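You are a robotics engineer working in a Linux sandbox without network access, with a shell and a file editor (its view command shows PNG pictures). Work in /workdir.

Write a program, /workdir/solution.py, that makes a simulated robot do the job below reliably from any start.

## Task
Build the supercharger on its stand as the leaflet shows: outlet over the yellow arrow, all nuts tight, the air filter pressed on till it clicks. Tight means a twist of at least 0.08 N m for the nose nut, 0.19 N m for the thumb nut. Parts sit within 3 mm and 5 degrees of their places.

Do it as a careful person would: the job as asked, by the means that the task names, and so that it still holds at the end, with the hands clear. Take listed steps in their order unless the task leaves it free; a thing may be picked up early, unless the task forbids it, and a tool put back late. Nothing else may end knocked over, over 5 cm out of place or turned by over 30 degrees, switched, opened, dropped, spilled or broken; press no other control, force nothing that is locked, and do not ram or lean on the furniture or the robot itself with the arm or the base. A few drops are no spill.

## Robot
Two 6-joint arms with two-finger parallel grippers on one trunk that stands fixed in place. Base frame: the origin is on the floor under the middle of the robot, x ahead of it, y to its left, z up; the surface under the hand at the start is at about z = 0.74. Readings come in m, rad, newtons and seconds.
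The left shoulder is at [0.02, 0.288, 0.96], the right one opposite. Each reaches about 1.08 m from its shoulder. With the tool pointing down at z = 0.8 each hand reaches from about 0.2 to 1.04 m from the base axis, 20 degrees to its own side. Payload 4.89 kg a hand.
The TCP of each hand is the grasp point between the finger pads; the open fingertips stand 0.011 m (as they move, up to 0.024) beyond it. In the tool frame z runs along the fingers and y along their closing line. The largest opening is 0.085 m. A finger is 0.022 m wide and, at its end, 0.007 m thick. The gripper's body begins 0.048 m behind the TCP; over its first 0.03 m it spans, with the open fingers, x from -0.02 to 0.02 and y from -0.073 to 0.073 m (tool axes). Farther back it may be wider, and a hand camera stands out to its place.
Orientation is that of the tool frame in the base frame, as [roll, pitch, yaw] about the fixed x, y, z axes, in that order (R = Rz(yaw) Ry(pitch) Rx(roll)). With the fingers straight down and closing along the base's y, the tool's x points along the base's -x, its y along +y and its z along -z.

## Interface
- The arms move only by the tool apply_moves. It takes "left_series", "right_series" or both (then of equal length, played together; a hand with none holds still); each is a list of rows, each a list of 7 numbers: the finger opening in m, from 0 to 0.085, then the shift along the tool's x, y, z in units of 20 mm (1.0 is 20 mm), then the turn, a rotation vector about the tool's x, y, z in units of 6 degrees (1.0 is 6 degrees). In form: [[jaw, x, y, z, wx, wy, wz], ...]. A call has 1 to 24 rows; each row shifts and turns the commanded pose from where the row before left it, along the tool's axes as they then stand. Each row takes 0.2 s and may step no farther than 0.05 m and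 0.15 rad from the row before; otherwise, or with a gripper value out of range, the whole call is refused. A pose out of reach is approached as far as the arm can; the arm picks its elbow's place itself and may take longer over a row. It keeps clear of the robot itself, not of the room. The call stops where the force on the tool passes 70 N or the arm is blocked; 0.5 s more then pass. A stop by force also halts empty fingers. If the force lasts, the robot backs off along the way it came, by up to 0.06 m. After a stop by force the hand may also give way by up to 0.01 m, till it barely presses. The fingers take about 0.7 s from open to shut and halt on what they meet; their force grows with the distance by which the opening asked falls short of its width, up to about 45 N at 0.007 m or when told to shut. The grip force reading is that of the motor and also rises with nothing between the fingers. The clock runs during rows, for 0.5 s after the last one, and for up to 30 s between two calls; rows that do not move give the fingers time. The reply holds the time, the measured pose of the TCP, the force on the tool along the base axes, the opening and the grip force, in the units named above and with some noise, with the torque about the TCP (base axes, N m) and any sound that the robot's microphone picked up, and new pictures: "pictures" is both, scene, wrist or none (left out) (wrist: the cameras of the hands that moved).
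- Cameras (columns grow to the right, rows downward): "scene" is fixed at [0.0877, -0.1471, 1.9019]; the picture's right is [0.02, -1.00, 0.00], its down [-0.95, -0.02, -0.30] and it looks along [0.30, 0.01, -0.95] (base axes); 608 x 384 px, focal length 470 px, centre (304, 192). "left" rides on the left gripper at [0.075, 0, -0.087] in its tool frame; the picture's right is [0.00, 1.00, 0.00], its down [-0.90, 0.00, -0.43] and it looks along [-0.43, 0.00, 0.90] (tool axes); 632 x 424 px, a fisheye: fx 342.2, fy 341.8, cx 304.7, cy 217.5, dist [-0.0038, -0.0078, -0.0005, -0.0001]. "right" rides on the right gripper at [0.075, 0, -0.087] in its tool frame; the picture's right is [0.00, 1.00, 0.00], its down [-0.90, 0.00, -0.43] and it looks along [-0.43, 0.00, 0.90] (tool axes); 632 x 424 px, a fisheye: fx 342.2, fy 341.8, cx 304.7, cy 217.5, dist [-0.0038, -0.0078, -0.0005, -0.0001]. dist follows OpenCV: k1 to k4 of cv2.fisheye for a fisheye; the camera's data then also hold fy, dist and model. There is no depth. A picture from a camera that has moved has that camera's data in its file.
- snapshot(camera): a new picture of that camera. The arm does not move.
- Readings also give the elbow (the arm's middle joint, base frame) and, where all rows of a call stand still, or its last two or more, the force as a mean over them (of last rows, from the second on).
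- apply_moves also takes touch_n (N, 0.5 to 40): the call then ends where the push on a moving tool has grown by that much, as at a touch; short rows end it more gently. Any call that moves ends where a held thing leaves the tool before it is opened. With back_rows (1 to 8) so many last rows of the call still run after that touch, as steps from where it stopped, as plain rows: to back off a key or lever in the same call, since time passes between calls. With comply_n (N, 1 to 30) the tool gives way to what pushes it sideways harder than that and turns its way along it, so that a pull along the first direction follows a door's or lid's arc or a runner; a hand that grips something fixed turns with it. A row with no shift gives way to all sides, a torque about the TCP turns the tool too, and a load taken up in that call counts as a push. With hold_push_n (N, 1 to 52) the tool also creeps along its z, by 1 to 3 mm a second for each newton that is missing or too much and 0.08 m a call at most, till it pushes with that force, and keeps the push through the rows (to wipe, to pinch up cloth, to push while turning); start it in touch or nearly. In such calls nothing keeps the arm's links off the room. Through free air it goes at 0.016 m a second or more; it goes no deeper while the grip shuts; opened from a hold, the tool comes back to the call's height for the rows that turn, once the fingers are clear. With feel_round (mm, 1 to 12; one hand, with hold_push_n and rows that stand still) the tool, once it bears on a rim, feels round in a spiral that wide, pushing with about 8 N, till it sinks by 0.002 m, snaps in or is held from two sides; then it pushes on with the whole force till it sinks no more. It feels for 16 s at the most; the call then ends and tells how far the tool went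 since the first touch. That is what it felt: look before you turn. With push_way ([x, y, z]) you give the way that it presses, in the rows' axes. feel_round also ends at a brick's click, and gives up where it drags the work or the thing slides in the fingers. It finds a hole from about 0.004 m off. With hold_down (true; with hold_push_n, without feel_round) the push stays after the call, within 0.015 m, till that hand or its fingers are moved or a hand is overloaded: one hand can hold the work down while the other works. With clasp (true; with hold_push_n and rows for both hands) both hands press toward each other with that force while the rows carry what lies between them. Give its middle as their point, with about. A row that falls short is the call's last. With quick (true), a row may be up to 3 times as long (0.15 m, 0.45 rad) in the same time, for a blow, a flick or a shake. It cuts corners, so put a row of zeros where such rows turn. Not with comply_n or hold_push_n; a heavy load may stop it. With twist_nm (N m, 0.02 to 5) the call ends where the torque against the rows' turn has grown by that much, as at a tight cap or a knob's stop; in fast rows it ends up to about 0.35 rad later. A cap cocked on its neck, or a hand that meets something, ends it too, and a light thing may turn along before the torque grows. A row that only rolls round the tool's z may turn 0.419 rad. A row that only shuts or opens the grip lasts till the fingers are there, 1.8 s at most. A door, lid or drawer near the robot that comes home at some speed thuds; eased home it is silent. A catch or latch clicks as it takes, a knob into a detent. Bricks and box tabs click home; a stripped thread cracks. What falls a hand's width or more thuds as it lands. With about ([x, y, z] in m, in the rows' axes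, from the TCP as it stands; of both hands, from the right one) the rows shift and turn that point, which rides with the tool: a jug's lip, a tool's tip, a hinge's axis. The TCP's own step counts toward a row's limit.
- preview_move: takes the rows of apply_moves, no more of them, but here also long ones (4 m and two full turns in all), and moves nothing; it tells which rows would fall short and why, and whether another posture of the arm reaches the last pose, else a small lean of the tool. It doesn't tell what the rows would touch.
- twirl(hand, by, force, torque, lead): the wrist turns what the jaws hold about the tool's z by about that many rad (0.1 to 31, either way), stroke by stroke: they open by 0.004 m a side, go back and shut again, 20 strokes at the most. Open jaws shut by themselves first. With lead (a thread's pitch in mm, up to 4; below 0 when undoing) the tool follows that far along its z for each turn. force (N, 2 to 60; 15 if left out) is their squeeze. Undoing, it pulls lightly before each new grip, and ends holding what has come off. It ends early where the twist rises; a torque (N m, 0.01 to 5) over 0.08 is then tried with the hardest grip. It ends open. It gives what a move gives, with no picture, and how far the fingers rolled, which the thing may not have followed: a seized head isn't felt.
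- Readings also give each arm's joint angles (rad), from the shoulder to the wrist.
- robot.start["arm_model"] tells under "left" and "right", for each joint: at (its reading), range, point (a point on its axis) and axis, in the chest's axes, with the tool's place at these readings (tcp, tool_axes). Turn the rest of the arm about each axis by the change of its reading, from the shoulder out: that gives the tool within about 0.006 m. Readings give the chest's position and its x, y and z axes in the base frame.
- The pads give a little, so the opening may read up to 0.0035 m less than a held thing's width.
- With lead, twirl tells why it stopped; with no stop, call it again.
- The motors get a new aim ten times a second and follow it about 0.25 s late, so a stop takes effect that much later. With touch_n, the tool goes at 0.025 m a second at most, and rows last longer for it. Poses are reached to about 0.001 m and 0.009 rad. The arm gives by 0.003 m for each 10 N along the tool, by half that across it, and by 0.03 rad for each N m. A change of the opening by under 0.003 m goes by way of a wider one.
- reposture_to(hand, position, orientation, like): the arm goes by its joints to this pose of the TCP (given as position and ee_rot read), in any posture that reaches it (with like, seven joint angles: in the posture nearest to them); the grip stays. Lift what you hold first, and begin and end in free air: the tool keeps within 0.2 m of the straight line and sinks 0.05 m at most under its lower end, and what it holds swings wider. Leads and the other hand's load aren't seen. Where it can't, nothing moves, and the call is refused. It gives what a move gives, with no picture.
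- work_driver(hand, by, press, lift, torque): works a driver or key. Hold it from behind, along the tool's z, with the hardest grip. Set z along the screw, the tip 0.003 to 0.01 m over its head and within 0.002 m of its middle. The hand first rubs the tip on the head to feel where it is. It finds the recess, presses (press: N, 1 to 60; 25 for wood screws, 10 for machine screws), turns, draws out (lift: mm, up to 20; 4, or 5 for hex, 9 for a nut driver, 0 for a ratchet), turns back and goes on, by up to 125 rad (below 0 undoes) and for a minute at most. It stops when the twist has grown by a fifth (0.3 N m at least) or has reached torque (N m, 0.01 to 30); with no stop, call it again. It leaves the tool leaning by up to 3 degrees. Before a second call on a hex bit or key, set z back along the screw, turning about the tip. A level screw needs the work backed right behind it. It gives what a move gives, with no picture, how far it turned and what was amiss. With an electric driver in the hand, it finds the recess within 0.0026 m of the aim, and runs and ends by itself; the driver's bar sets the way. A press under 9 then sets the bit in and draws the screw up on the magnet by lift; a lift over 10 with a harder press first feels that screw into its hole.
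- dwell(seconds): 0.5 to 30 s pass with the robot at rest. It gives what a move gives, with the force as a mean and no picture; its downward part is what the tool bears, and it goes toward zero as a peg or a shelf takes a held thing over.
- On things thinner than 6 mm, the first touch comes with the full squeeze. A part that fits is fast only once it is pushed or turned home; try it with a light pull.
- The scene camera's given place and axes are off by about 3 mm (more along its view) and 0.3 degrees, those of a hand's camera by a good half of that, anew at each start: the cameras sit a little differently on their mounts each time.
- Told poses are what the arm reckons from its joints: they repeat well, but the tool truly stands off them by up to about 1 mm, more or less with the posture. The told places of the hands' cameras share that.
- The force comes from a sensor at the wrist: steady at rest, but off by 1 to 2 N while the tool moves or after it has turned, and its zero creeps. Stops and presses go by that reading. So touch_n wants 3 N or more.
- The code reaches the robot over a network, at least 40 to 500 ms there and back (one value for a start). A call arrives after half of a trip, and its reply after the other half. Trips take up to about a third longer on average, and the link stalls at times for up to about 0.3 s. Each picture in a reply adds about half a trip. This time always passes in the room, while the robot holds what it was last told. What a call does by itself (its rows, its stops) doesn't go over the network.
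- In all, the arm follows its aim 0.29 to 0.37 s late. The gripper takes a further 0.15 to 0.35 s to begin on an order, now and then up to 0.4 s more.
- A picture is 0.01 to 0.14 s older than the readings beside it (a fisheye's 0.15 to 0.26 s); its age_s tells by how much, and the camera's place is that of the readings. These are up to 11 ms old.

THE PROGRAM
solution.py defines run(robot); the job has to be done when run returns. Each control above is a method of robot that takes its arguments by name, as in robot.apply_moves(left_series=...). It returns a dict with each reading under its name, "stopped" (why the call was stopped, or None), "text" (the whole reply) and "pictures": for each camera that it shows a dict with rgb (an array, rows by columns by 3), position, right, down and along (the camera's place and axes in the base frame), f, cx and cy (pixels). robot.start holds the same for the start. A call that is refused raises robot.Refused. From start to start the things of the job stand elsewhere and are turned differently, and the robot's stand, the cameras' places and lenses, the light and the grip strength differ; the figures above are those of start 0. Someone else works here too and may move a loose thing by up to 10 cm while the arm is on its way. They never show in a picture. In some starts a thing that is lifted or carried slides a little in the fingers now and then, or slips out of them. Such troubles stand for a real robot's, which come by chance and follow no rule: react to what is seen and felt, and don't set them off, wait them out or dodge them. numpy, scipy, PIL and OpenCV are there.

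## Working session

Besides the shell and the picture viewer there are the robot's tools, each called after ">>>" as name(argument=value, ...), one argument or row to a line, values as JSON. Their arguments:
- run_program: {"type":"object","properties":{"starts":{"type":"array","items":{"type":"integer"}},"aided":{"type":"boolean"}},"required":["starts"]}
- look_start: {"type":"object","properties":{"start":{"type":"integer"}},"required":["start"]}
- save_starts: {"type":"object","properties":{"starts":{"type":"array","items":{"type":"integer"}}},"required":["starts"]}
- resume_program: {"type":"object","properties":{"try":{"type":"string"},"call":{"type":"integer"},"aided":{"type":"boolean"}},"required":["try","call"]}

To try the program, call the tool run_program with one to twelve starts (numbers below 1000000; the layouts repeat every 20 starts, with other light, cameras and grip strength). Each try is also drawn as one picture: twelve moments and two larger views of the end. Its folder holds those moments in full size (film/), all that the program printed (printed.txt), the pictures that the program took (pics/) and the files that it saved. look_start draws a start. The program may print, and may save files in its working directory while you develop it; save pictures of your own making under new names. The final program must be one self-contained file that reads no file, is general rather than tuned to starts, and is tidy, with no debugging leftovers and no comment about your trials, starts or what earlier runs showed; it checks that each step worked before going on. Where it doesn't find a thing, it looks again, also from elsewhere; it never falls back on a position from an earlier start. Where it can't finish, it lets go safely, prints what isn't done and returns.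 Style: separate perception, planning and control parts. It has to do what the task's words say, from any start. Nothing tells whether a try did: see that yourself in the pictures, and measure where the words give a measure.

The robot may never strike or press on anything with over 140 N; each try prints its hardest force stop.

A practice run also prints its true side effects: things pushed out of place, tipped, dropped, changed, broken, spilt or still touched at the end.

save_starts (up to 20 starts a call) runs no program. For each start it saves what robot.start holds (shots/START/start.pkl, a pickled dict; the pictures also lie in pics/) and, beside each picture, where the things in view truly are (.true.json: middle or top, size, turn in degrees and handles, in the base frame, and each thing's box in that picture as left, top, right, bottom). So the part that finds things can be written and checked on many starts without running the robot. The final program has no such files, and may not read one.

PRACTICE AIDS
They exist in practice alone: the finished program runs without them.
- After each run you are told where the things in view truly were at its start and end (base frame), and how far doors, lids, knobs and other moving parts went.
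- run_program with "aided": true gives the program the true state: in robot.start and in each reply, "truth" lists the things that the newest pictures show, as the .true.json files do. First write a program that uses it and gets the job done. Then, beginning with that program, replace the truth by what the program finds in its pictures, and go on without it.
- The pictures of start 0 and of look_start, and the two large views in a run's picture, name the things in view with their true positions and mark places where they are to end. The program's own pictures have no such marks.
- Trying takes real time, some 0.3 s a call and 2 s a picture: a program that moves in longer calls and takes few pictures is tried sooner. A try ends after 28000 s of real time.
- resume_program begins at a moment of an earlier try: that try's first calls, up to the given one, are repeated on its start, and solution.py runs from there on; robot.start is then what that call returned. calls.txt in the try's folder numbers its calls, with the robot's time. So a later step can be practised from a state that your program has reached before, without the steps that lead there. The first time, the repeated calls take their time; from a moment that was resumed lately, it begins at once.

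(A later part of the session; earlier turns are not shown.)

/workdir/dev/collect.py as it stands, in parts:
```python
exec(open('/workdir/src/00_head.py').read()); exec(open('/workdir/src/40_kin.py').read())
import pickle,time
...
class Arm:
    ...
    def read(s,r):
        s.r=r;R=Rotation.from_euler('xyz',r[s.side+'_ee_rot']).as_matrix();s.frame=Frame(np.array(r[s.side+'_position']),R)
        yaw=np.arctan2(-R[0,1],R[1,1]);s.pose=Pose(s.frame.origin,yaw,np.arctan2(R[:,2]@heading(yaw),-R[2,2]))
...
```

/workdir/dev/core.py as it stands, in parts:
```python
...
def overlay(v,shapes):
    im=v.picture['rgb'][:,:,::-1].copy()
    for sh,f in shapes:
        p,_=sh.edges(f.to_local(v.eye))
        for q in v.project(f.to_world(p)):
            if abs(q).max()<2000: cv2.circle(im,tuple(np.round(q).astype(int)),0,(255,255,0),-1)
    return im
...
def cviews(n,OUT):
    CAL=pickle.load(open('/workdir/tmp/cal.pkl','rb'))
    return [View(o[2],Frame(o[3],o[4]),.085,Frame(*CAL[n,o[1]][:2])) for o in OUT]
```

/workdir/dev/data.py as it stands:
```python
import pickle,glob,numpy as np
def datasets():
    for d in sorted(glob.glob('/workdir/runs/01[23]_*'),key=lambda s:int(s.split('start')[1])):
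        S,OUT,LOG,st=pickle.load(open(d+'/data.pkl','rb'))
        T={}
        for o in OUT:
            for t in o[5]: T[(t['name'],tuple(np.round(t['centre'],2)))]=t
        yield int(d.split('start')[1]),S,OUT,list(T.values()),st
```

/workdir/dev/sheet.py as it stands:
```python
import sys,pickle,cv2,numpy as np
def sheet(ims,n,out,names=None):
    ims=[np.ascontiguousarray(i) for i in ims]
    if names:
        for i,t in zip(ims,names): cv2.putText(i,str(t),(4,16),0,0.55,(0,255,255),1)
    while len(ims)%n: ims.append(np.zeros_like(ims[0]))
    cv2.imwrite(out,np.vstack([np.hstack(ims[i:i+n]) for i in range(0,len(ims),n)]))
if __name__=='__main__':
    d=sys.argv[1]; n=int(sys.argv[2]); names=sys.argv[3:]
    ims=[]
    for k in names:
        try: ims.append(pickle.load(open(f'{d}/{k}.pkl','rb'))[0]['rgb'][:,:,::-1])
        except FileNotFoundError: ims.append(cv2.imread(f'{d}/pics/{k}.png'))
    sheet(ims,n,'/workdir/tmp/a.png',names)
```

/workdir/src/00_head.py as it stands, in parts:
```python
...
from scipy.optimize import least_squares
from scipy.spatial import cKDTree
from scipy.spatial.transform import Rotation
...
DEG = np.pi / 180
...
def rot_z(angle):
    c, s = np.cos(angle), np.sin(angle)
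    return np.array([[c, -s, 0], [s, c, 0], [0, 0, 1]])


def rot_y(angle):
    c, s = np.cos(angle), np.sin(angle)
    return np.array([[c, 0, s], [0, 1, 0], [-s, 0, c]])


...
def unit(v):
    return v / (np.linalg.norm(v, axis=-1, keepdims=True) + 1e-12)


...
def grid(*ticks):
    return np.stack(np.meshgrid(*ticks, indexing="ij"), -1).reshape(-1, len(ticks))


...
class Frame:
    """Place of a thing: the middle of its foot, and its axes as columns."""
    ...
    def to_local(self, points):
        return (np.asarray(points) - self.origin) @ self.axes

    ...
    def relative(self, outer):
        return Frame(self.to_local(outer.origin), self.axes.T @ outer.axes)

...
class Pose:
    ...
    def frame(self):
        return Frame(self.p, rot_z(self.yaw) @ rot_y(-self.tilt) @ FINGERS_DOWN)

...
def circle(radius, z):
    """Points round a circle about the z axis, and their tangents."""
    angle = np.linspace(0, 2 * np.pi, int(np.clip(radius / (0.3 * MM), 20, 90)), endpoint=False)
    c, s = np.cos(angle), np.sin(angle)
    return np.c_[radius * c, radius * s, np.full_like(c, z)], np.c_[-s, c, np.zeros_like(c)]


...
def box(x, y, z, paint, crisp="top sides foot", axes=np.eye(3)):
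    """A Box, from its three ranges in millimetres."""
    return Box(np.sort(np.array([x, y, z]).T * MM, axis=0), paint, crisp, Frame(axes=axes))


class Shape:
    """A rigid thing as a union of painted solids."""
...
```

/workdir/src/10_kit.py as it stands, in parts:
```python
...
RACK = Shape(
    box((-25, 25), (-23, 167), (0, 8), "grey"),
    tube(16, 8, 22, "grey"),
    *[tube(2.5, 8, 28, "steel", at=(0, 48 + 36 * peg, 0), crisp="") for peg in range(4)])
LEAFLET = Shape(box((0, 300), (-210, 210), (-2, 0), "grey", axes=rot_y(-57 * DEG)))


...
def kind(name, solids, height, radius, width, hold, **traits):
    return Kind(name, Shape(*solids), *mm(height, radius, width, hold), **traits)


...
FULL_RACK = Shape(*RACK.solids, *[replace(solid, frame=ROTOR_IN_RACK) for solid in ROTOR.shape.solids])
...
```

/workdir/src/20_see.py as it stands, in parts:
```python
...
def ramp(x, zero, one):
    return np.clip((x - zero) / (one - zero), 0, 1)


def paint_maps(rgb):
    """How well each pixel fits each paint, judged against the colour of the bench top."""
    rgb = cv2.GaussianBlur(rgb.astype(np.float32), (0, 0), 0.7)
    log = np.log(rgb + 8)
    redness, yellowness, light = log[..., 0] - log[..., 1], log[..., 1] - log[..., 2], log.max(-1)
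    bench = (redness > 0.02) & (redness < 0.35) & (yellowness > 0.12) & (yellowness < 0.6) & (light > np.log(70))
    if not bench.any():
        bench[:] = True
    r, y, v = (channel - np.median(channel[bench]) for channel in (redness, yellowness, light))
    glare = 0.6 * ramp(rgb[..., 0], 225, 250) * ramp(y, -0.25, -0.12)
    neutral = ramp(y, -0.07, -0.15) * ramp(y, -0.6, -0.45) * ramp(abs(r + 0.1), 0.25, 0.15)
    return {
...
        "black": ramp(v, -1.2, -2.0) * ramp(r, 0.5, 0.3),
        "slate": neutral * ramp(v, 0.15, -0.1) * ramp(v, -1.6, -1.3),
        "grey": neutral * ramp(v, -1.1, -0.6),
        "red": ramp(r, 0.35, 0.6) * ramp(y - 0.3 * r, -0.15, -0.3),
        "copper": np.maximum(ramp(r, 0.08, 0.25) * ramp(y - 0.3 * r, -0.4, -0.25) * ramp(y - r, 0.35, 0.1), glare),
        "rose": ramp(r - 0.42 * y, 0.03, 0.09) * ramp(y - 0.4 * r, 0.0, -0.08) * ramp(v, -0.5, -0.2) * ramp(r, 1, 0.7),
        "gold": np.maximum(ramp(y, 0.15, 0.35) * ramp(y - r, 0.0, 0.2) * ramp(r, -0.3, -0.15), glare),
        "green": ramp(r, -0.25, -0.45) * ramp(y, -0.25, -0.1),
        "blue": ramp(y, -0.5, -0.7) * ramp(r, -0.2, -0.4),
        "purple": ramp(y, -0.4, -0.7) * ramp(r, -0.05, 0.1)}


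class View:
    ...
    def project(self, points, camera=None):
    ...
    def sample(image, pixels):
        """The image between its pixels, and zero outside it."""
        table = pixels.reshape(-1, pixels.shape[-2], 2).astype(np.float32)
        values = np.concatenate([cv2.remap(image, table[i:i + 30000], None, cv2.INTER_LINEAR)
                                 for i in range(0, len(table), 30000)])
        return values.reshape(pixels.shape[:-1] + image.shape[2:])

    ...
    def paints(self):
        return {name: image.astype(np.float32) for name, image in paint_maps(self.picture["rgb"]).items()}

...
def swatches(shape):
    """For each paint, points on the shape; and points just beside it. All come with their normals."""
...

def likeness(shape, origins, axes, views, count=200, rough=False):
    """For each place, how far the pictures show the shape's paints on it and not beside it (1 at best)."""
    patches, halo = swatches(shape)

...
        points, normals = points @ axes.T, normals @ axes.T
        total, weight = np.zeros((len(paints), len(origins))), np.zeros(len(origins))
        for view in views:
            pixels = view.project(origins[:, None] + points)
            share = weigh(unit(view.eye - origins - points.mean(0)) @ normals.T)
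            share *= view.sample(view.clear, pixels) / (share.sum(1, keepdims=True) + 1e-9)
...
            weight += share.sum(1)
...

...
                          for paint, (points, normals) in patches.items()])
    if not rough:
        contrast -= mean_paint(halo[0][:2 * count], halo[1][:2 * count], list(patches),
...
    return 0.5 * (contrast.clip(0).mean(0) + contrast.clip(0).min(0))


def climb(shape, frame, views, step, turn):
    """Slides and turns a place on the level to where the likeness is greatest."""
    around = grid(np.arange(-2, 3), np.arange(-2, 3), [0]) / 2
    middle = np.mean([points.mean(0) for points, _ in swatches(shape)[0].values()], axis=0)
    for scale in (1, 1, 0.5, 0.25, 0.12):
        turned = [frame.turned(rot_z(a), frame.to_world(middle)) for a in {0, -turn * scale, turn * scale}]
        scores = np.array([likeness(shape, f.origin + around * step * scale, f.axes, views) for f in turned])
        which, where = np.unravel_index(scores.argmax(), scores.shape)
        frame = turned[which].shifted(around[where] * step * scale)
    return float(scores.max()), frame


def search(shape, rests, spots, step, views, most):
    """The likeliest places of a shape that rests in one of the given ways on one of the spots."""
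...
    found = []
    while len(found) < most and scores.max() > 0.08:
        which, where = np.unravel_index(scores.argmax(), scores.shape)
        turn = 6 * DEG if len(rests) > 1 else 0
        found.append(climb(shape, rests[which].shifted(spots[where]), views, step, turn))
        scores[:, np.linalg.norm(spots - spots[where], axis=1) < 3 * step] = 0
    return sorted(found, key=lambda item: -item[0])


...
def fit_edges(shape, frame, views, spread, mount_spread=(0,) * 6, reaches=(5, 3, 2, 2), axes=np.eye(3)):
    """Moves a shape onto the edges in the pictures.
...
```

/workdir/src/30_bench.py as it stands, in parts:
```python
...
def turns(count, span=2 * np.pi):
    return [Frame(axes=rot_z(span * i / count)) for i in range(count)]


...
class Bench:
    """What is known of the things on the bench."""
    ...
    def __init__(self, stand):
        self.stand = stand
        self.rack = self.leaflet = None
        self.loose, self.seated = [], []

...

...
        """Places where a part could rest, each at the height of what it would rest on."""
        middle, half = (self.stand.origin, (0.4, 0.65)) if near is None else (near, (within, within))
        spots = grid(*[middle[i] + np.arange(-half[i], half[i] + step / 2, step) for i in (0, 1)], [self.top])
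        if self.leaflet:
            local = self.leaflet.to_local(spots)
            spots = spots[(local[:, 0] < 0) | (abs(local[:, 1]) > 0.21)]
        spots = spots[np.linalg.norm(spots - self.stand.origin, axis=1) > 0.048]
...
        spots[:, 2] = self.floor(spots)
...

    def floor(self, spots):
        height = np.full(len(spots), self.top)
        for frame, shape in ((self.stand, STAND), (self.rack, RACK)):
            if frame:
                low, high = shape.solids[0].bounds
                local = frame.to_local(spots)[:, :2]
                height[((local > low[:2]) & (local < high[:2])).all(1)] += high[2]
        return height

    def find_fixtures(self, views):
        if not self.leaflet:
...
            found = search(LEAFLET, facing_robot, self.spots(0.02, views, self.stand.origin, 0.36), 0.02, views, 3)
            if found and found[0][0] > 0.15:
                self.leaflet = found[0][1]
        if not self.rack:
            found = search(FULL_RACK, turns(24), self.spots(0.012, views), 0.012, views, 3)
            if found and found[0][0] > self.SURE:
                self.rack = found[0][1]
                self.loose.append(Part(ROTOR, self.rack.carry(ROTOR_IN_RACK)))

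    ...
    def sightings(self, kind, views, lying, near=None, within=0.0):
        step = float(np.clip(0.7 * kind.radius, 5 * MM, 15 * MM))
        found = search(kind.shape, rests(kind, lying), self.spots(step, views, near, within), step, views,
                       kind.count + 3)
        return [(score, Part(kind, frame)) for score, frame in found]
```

View /workdir/tmp/a.png

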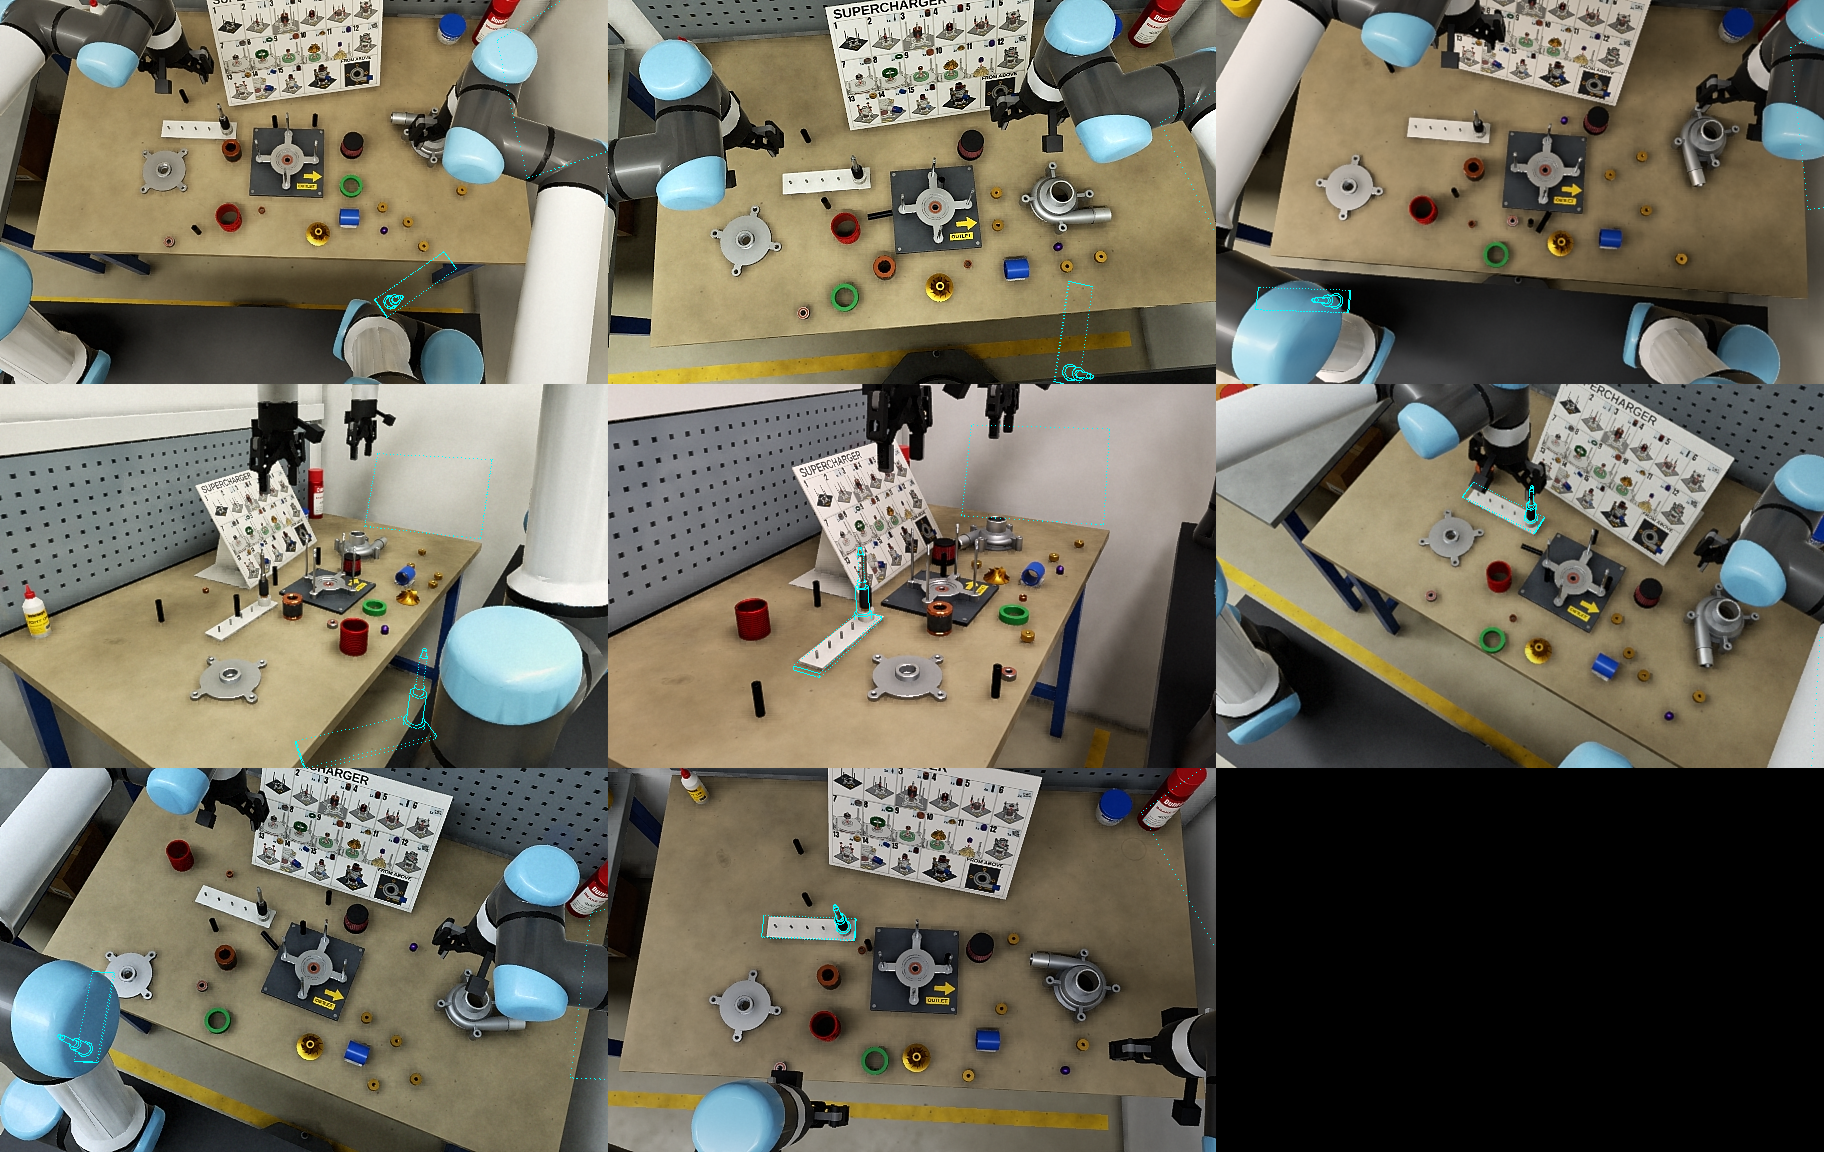

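```bash
cd /workdir; python3 - <<'E'
s=open('src/20_see.py').read()
a=s.index("def likeness("); b=s.index("def climb(")
s=s[:a]+'''def likeness(shape, origins, axes, views, count=200, rough=False):
    """For each place, how far the pictures show the shape's paints on it and not beside it (1 at best)."""
    patches, halo = swatches(shape)

    def mean_paint(points, normals, paints, weigh, unseen):
        points, normals = points @ axes.T, normals @ axes.T
        total, weight = np.zeros((len(paints), len(origins))), np.zeros(len(origins))
        for view in views:
            pixels = view.project(origins[:, None] + points)
            share = weigh(unit(view.eye - origins - points.mean(0)) @ normals.T)
            share *= view.sample(view.clear, pixels) / (share.sum(1, keepdims=True) + 1e-9)
            share *= share.sum(1, keepdims=True)
            weight += share.sum(1)
            total += [(share * (view.sample(view.paints[paint], pixels) - unseen)).sum(1) for paint in paints]
        return unseen + total / np.maximum(weight, 0.15)

    contrast = np.vstack([mean_paint(points[:count], normals[:count], [paint], lambda facing: facing.clip(0), 0)
                          for paint, (points, normals) in patches.items()])
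    if not rough:
        contrast -= mean_paint(halo[0][:2 * count], halo[1][:2 * count], list(patches),
                               lambda facing: np.exp(-(facing / 0.25) ** 2), 1)
    return 0.5 * (contrast.clip(0).mean(0) + contrast.clip(0).min(0))


'''+s[b:]
a=s.index("    scores = np.zeros((len(rests)"); b=s.index("    found = []")
s=s[:a]+'''    scores = np.ones((len(rests), len(spots)))
    for count, keep in ((8, scores.size), (30, 8000), (120, 400)):
        chosen = scores >= max(0.08, np.sort(scores, axis=None)[-min(keep, scores.size)])
        scores[:] = 0
        for row, rest, short in zip(scores, rests, chosen):
            if short.any():
                row[short] = likeness(shape, spots[short] + rest.origin, rest.axes, views, count, rough=count < 10)
'''+s[b:]
s=s.replace('''    return {
        "black"''','''    return {
        "bench": ramp(np.hypot(r, y), 0.13, 0.08) * ramp(v, -0.9, -0.6),
        "black"''')
open('src/20_see.py','w').write(s)
s=open('src/30_bench.py').read()
s=s.replace('''    def spots(self, step, near=None, within=0.0):''','''    def spots(self, step, views, near=None, within=0.0):''')
s=s.replace('''        spots[:, 2] = self.floor(spots)
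        return spots
''','''        ring = spots[:, None] + circle(0.07, 0)[0][::8]
        pixels = [view.project(ring) for view in views]
        bare = sum(view.sample(view.paints["bench"] * view.clear, p).sum(1) for view, p in zip(views, pixels))
        seen = sum(view.sample(view.clear, p).sum(1) for view, p in zip(views, pixels))
        spots[:, 2] = self.floor(spots)
        return spots[(bare > 0.2 * seen) | (spots[:, 2] > self.top)]
''')
s=s.replace('''search(LEAFLET, turns(36), self.spots(0.02), 0.02, views, 3)''','''search(LEAFLET, facing_robot, self.spots(0.02, views, self.stand.origin, 0.36), 0.02, views, 3)''')
s=s.replace('''        if not self.leaflet:
''','''        if not self.leaflet:
            facing_robot = [Frame(axes=rot_z(angle * DEG)) for angle in range(-40, 41, 8)]
''')
s=s.replace("self.spots(0.012)","self.spots(0.012, views)").replace("self.spots(step, near, within), step, views, kind.count + 3)","self.spots(step, views, near, within), step, views,\n                       kind.count + 3)")
open('src/30_bench.py','w').write(s)
s=open('src/10_kit.py').read()
s=s.replace("(-25, 185), (0, 8)","(-23, 167), (0, 8)")
open('src/10_kit.py','w').write(s)
E
cat > tmp/t.py <<'E'
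exec(open("dev/core.py").read())
ims=[]
for n,S,OUT,T,st in datasets():
    V=cviews(n,OUT); vs=[V[i] for i in (0,1,2,6,7,8)]; B=Bench(Frame(S)); t0=time.time()
    F=search(LEAFLET,[Frame(axes=rot_z(a*DEG)) for a in range(-40,41,8)], B.spots(0.02,vs,S,.36), 0.02, vs, 3); print(n,'leaf',[(round(s,2),*((f.origin-S)[:2]*1e3).astype(int).tolist(),round(f.yaw/DEG)) for s,f in F],'%.1f'%(time.time()-t0),end=''); B.leaflet=F[0][1]; t0=time.time()
    F=search(FULL_RACK, turns(24), B.spots(0.012,vs), 0.012, vs, 3); print('  rack',[(round(s,2),*((f.origin-S)[:2]*1e3).astype(int).tolist(),round(f.yaw/DEG)) for s,f in F],'%.1f'%(time.time()-t0)); B.rack=F[0][1]
    if n in (0,9,19): ims+=[overlay(v,[(LEAFLET,B.leaflet),(FULL_RACK,B.rack)]) for v in (V[0],V[6])]
sheet(ims[::2]+ims[1::2],3,'tmp/a.png')
E
python3 tmp/t.py
```

```text
0 leaf [(0.69, 184, 25, 6), (0.66, 233, -7, 11), (0.45, 163, -67, 18)] 2.0  rack [(0.46, 89, 167, 2), (0.45, -364, -258, -126), (0.39, -392, -222, -113)] 4.5
2 leaf [(0.62, 206, 25, 8), (0.62, 206, 45, 3), (0.51, 187, -39, 8)] 1.7  rack [(0.44, 87, 167, 1), (0.43, -368, -285, -125), (0.35, -375, -208, -155)] 3.8
6 leaf [(0.67, 258, 71, 20), (0.65, 250, 49, 23), (0.65, 317, 1, 57)] 1.5  rack [(0.45, 88, 166, 2), (0.4, -280, -441, -176), (0.4, -281, -440, -176)] 3.2
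9 leaf [(0.71, 188, -27, 3), (0.71, 194, -37, 5), (0.58, 245, 55, 0)] 1.5  rack [(0.42, 89, 166, 2), (0.41, -367, -249, -158), (0.41, -367, -257, -157)] 3.1
14 leaf [(0.71, 132, -105, 0), (0.66, 401, 64, 35), (0.54, 196, 6, 9)] 1.4  rack [(0.45, 87, 166, 2), (0.36, -417, -184, -160), (0.29, -370, -56, -45)] 3.8
15 leaf [(0.71, 198, 62, 9), (0.7, 252, 100, 21), (0.59, 167, -3, 7)] 1.2  rack [(0.51, -414, -248, -104), (0.46, 90, 168, 1), (0.31, -410, -162, -152)] 4.4
18 leaf [(0.77, 226, 95, 15), (0.75, 249, 98, 20), (0.55, 280, 8, 39)] 1.9  rack [(0.48, 88, 166, 1), (0.36, -366, -204, -158), (0.33, -371, -180, -163)] 4.2
19 leaf [(0.65, 192, -1, -5), (0.59, 157, -48, 14), (0.58, 281, 59, 41)] 1.7  rack [(0.49, 90, 166, 1), (0.24, 14, -71, -17), (0.22, 279, 622, 34)] 3.2
```

View /workdir/tmp/a.png

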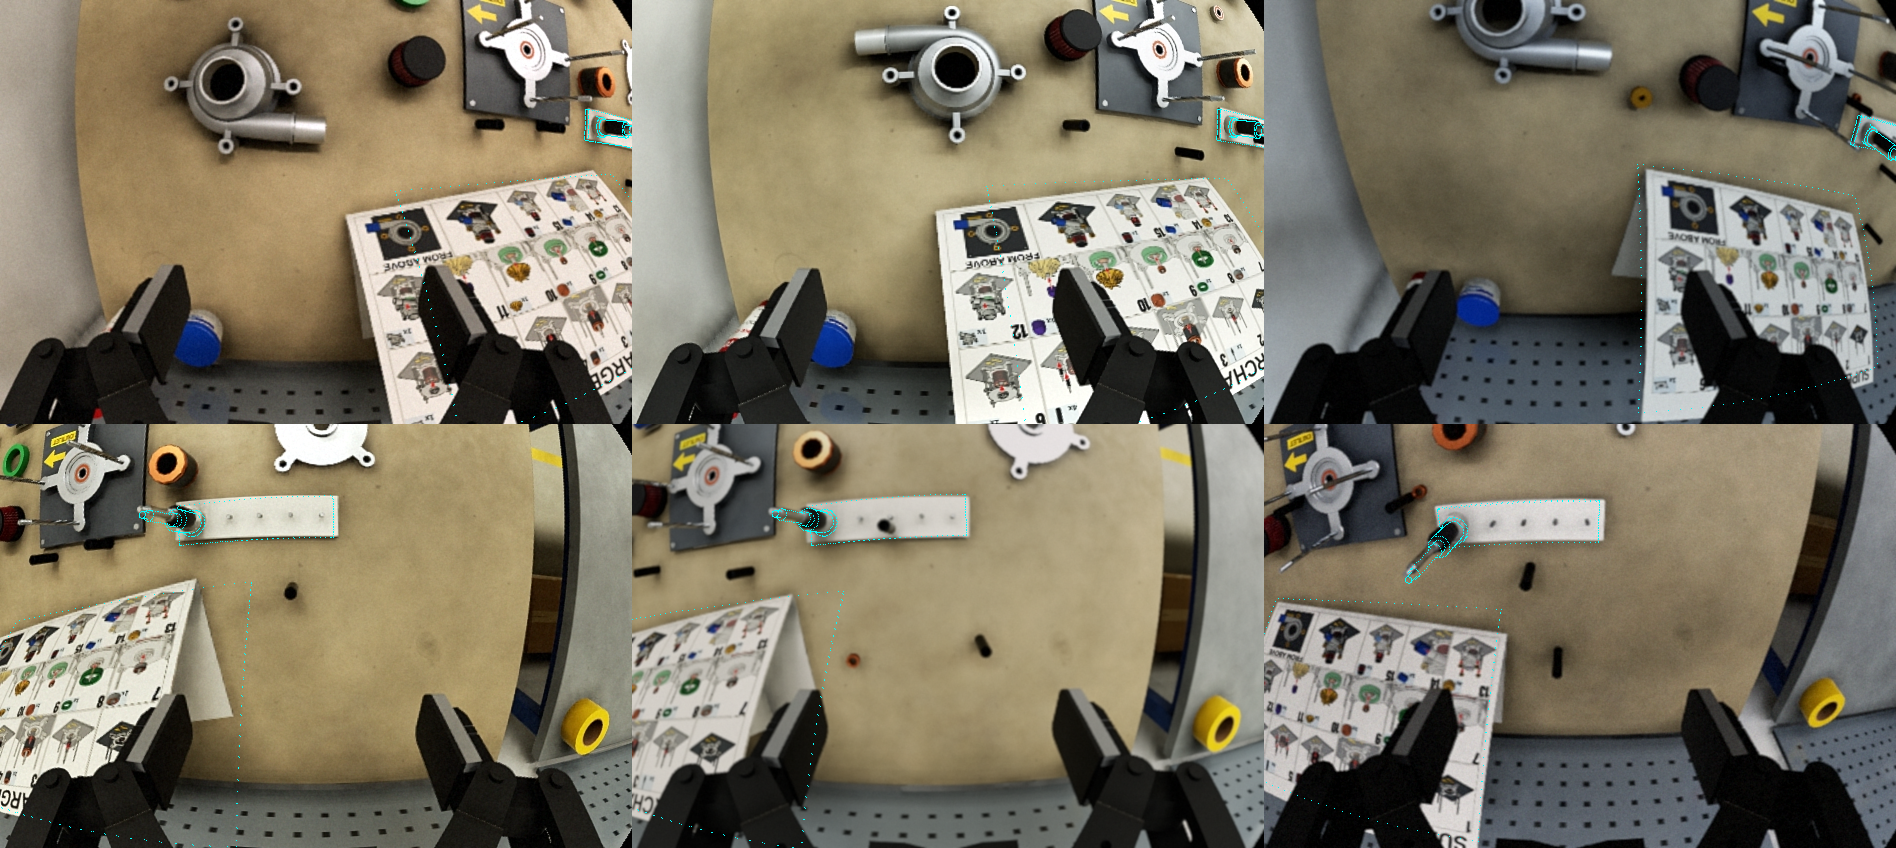

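```bash
cd /workdir; python3 - <<'E'
s=open('src/20_see.py').read()
s=s.replace("    if not rough:\n",'    if not rough and "bench" not in patches:\n')
s=s.replace('''"bench": ramp(np.hypot(r, y), 0.13, 0.08) * ramp(v, -0.9, -0.6),''','''"bench": ramp(np.hypot(r, y), 0.1, 0.06) * ramp(v, -0.9, -0.6),''')
open('src/20_see.py','w').write(s)
s=open('src/10_kit.py').read()
s=s.replace('''LEAFLET = Shape(box((0, 300), (-210, 210), (-2, 0), "grey", axes=rot_y(-57 * DEG)))
''','''LEANING = rot_y(-57 * DEG)
LEAFLET = Shape(box((0, 300), (-210, 210), (-2, 0), "grey", crisp="top", axes=LEANING))
LEAFLET_FOOT = Shape(*[box(x, y, (-1, 0), paint, axes=LEANING) for paint, x, y in (
    ("grey", (0, 25), (-210, 210)), ("grey", (25, 150), (-210, -185)), ("grey", (25, 150), (185, 210)),
    ("bench", (-30, 0), (-240, 240)), ("bench", (0, 100), (-240, -210)), ("bench", (0, 100), (210, 240)))])
''').replace("(-23, 167), (0, 8)","(-23, 177), (0, 8)")
open('src/10_kit.py','w').write(s)
s=open('src/30_bench.py').read()
a=s.index("    def spots("); b=s.index("    def floor(")
s=s[:a]+'''    def find_outline(self, views):
        """The bench top is the largest patch that all pictures show in its colour."""
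        ticks = [self.stand.origin[i] + np.arange(-0.7, 0.7, 0.01) for i in (0, 1)]
        cells = grid(*ticks, [self.top]).reshape(len(ticks[0]), -1, 3)
        pixels = [view.project(cells) for view in views]
        bare = sum(view.sample(view.paints["bench"] * view.clear, p) for view, p in zip(views, pixels))
        seen = sum(view.sample(view.clear, p) for view, p in zip(views, pixels))
        patch = cv2.morphologyEx((bare > 0.7 * seen + 0.1).astype(np.uint8), cv2.MORPH_OPEN, np.ones((3, 3)))
        _, labels, stats, _ = cv2.connectedComponentsWithStats(patch)
        large = 1 + np.flatnonzero(stats[1:, cv2.CC_STAT_AREA] > 0.2 * stats[1:, cv2.CC_STAT_AREA].max())
        self.outline = Delaunay(cells[np.isin(labels, large), :2])

    def spots(self, step, near=None, within=0.7):
        """Places where a part could rest, each at the height of what it would rest on."""
        middle = self.stand.origin if near is None else near
        spots = grid(*[middle[i] + np.arange(-within, within + step / 2, step) for i in (0, 1)], [self.top])
        spots = spots[self.outline.find_simplex(spots[:, :2]) >= 0]
        if self.leaflet:
            local = self.leaflet.to_local(spots)
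            spots = spots[(local[:, 0] < 0) | (abs(local[:, 1]) > 0.21)]
        spots = spots[np.linalg.norm(spots - self.stand.origin, axis=1) > 0.048]
        spots[:, 2] = self.floor(spots)
        return spots

'''+s[b:]
s=s.replace("search(LEAFLET, facing_robot, self.spots(0.02, views, self.stand.origin, 0.36)","search(LEAFLET_FOOT, facing_robot, self.spots(0.02, within=0.36)")
s=s.replace("self.spots(0.012, views)","self.spots(0.012)").replace("self.spots(step, views, near, within)","self.spots(step, near, within)").replace("near=None, within=0.0","near=None, within=0.7")
s=s.replace("self.rack = self.leaflet = None","self.outline = self.rack = self.leaflet = None")
open('src/30_bench.py','w').write(s)
s=open('src/00_head.py').read()
s=s.replace("import cKDTree","import Delaunay, cKDTree")
open('src/00_head.py','w').write(s)
E
cat > tmp/t.py <<'E'
exec(open("dev/core.py").read())
ims=[]
for n,S,OUT,T,st in datasets():
    V=cviews(n,OUT); vs=[V[i] for i in (0,1,2,6,7,8)]; B=Bench(Frame(S)); t0=time.time()
    B.find_outline(vs); P=B.outline.points-S[:2]; print(n,P.min(0),P.max(0),end=' ')
    F=search(LEAFLET_FOOT,[Frame(axes=rot_z(a*DEG)) for a in range(-40,41,8)], B.spots(0.02,S,.36), 0.02, vs, 2); print('leaf',[(round(s,2),*((f.origin-S)[:2]*1e3).astype(int).tolist(),round(f.yaw/DEG)) for s,f in F],'%.1f'%(time.time()-t0),end=''); B.leaflet=F[0][1]; t0=time.time()
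    fl=fit_edges(LEAFLET,B.leaflet,vs,[.01,.01,0,0,.1,.05],reaches=(14,9,6,4,2),axes=B.leaflet.axes); print(B.leaflet.to_local(fl.frame.origin)*1e3,Rotation.from_matrix(B.leaflet.relative(fl.frame).axes).as_rotvec()/DEG,'%.2f'%fl.support)
    F=search(FULL_RACK, turns(24), B.spots(0.012), 0.012, vs, 3); print('  rack',[(round(s,2),*((f.origin-S)[:2]*1e3).astype(int).tolist(),round(f.yaw/DEG)) for s,f in F],'%.1f'%(time.time()-t0)); B.rack=F[0][1]
    if n in (0,9,19): ims+=[overlay(v,[(LEAFLET,fl.frame),(FULL_RACK,B.rack)]) for v in (V[0],V[6])]
sheet(ims[::2]+ims[1::2],3,'tmp/a.png')
E
python3 tmp/t.py
```

```text
0 [-0.25 -0.62] [0.42 0.67] leaf [(0.84, 196, -37, 10), (0.68, 178, 58, 11)] 1.1[ 2.45 -3.35  0.  ] [ 0.   -6.35  0.05] 0.69
  rack [(0.43, 86, 164, -1), (0.31, 165, 281, 87), (0.3, 115, -62, 64)] 2.5
2 [-0.25 -0.62] [0.43 0.66] leaf [(0.86, 221, -24, 4), (0.68, 213, 70, 4)] 0.9[ 2.31 -3.86  0.  ] [ 0.   -6.35  0.13] 0.71
  rack [(0.42, 88, 167, 1), (0.29, 138, -86, 71), (0.25, 331, 639, 28)] 2.9
6 [-0.24 -0.62] [0.46 0.62] leaf [(0.88, 217, 50, -10), (0.73, 241, 174, -10)] 1.0[ 2.6 -4.9  0. ] [ 0.   -6.38 -0.05] 0.74
  rack [(0.43, 88, 166, 2), (0.36, -127, 12, -95), (0.26, 135, -109, 43)] 3.3
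9 [-0.24 -0.62] [0.44 0.66] leaf [(0.88, 205, -88, 8), (0.88, 204, -89, 7)] 1.0[ 0.61 -2.23  0.  ] [ 0.   -4.72  0.2 ] 0.71
  rack [(0.41, 90, 168, 4), (0.26, 121, -124, 31), (0.25, 146, 46, -95)] 3.5
14 [-0.25 -0.62] [0.43 0.65] leaf [(0.86, 138, -110, 1), (0.66, 140, 21, 0)] 1.3[ 1.14 -1.82  0.  ] [ 0.   -4.37  0.29] 0.77
  rack [(0.44, 87, 167, 2), (0.25, 30, -86, 21), (0.24, 93, -196, -107)] 3.4
15 [-0.25 -0.62] [0.46 0.62] leaf [(0.88, 176, 43, -8), (0.7, 196, 170, -8)] 1.4[ 1.68 -4.1   0.  ] [-0.   -5.79  0.34] 0.74
  rack [(0.44, 89, 168, 1), (0.28, 23, -79, 15), (0.27, 139, 320, 101)] 3.2
18 [-0.25 -0.62] [0.46 0.62] leaf [(0.87, 218, 40, 2), (0.72, 216, 138, 2)] 1.3[2.84 0.94 0.  ] [ 0.   -5.87  0.64] 0.80
  rack [(0.46, 88, 164, 2), (0.33, 78, 62, 89), (0.29, 146, -56, 98)] 3.3
19 [-0.24 -0.62] [0.47 0.62] leaf [(0.9, 212, 7, -10), (0.71, 228, 104, -10)] 1.2[ 2.98 -1.2   0.  ] [-0.   -5.91  0.63] 0.78
  rack [(0.49, 91, 164, 2), (0.3, 17, -64, 16), (0.26, 272, 275, -160)] 3.3
```

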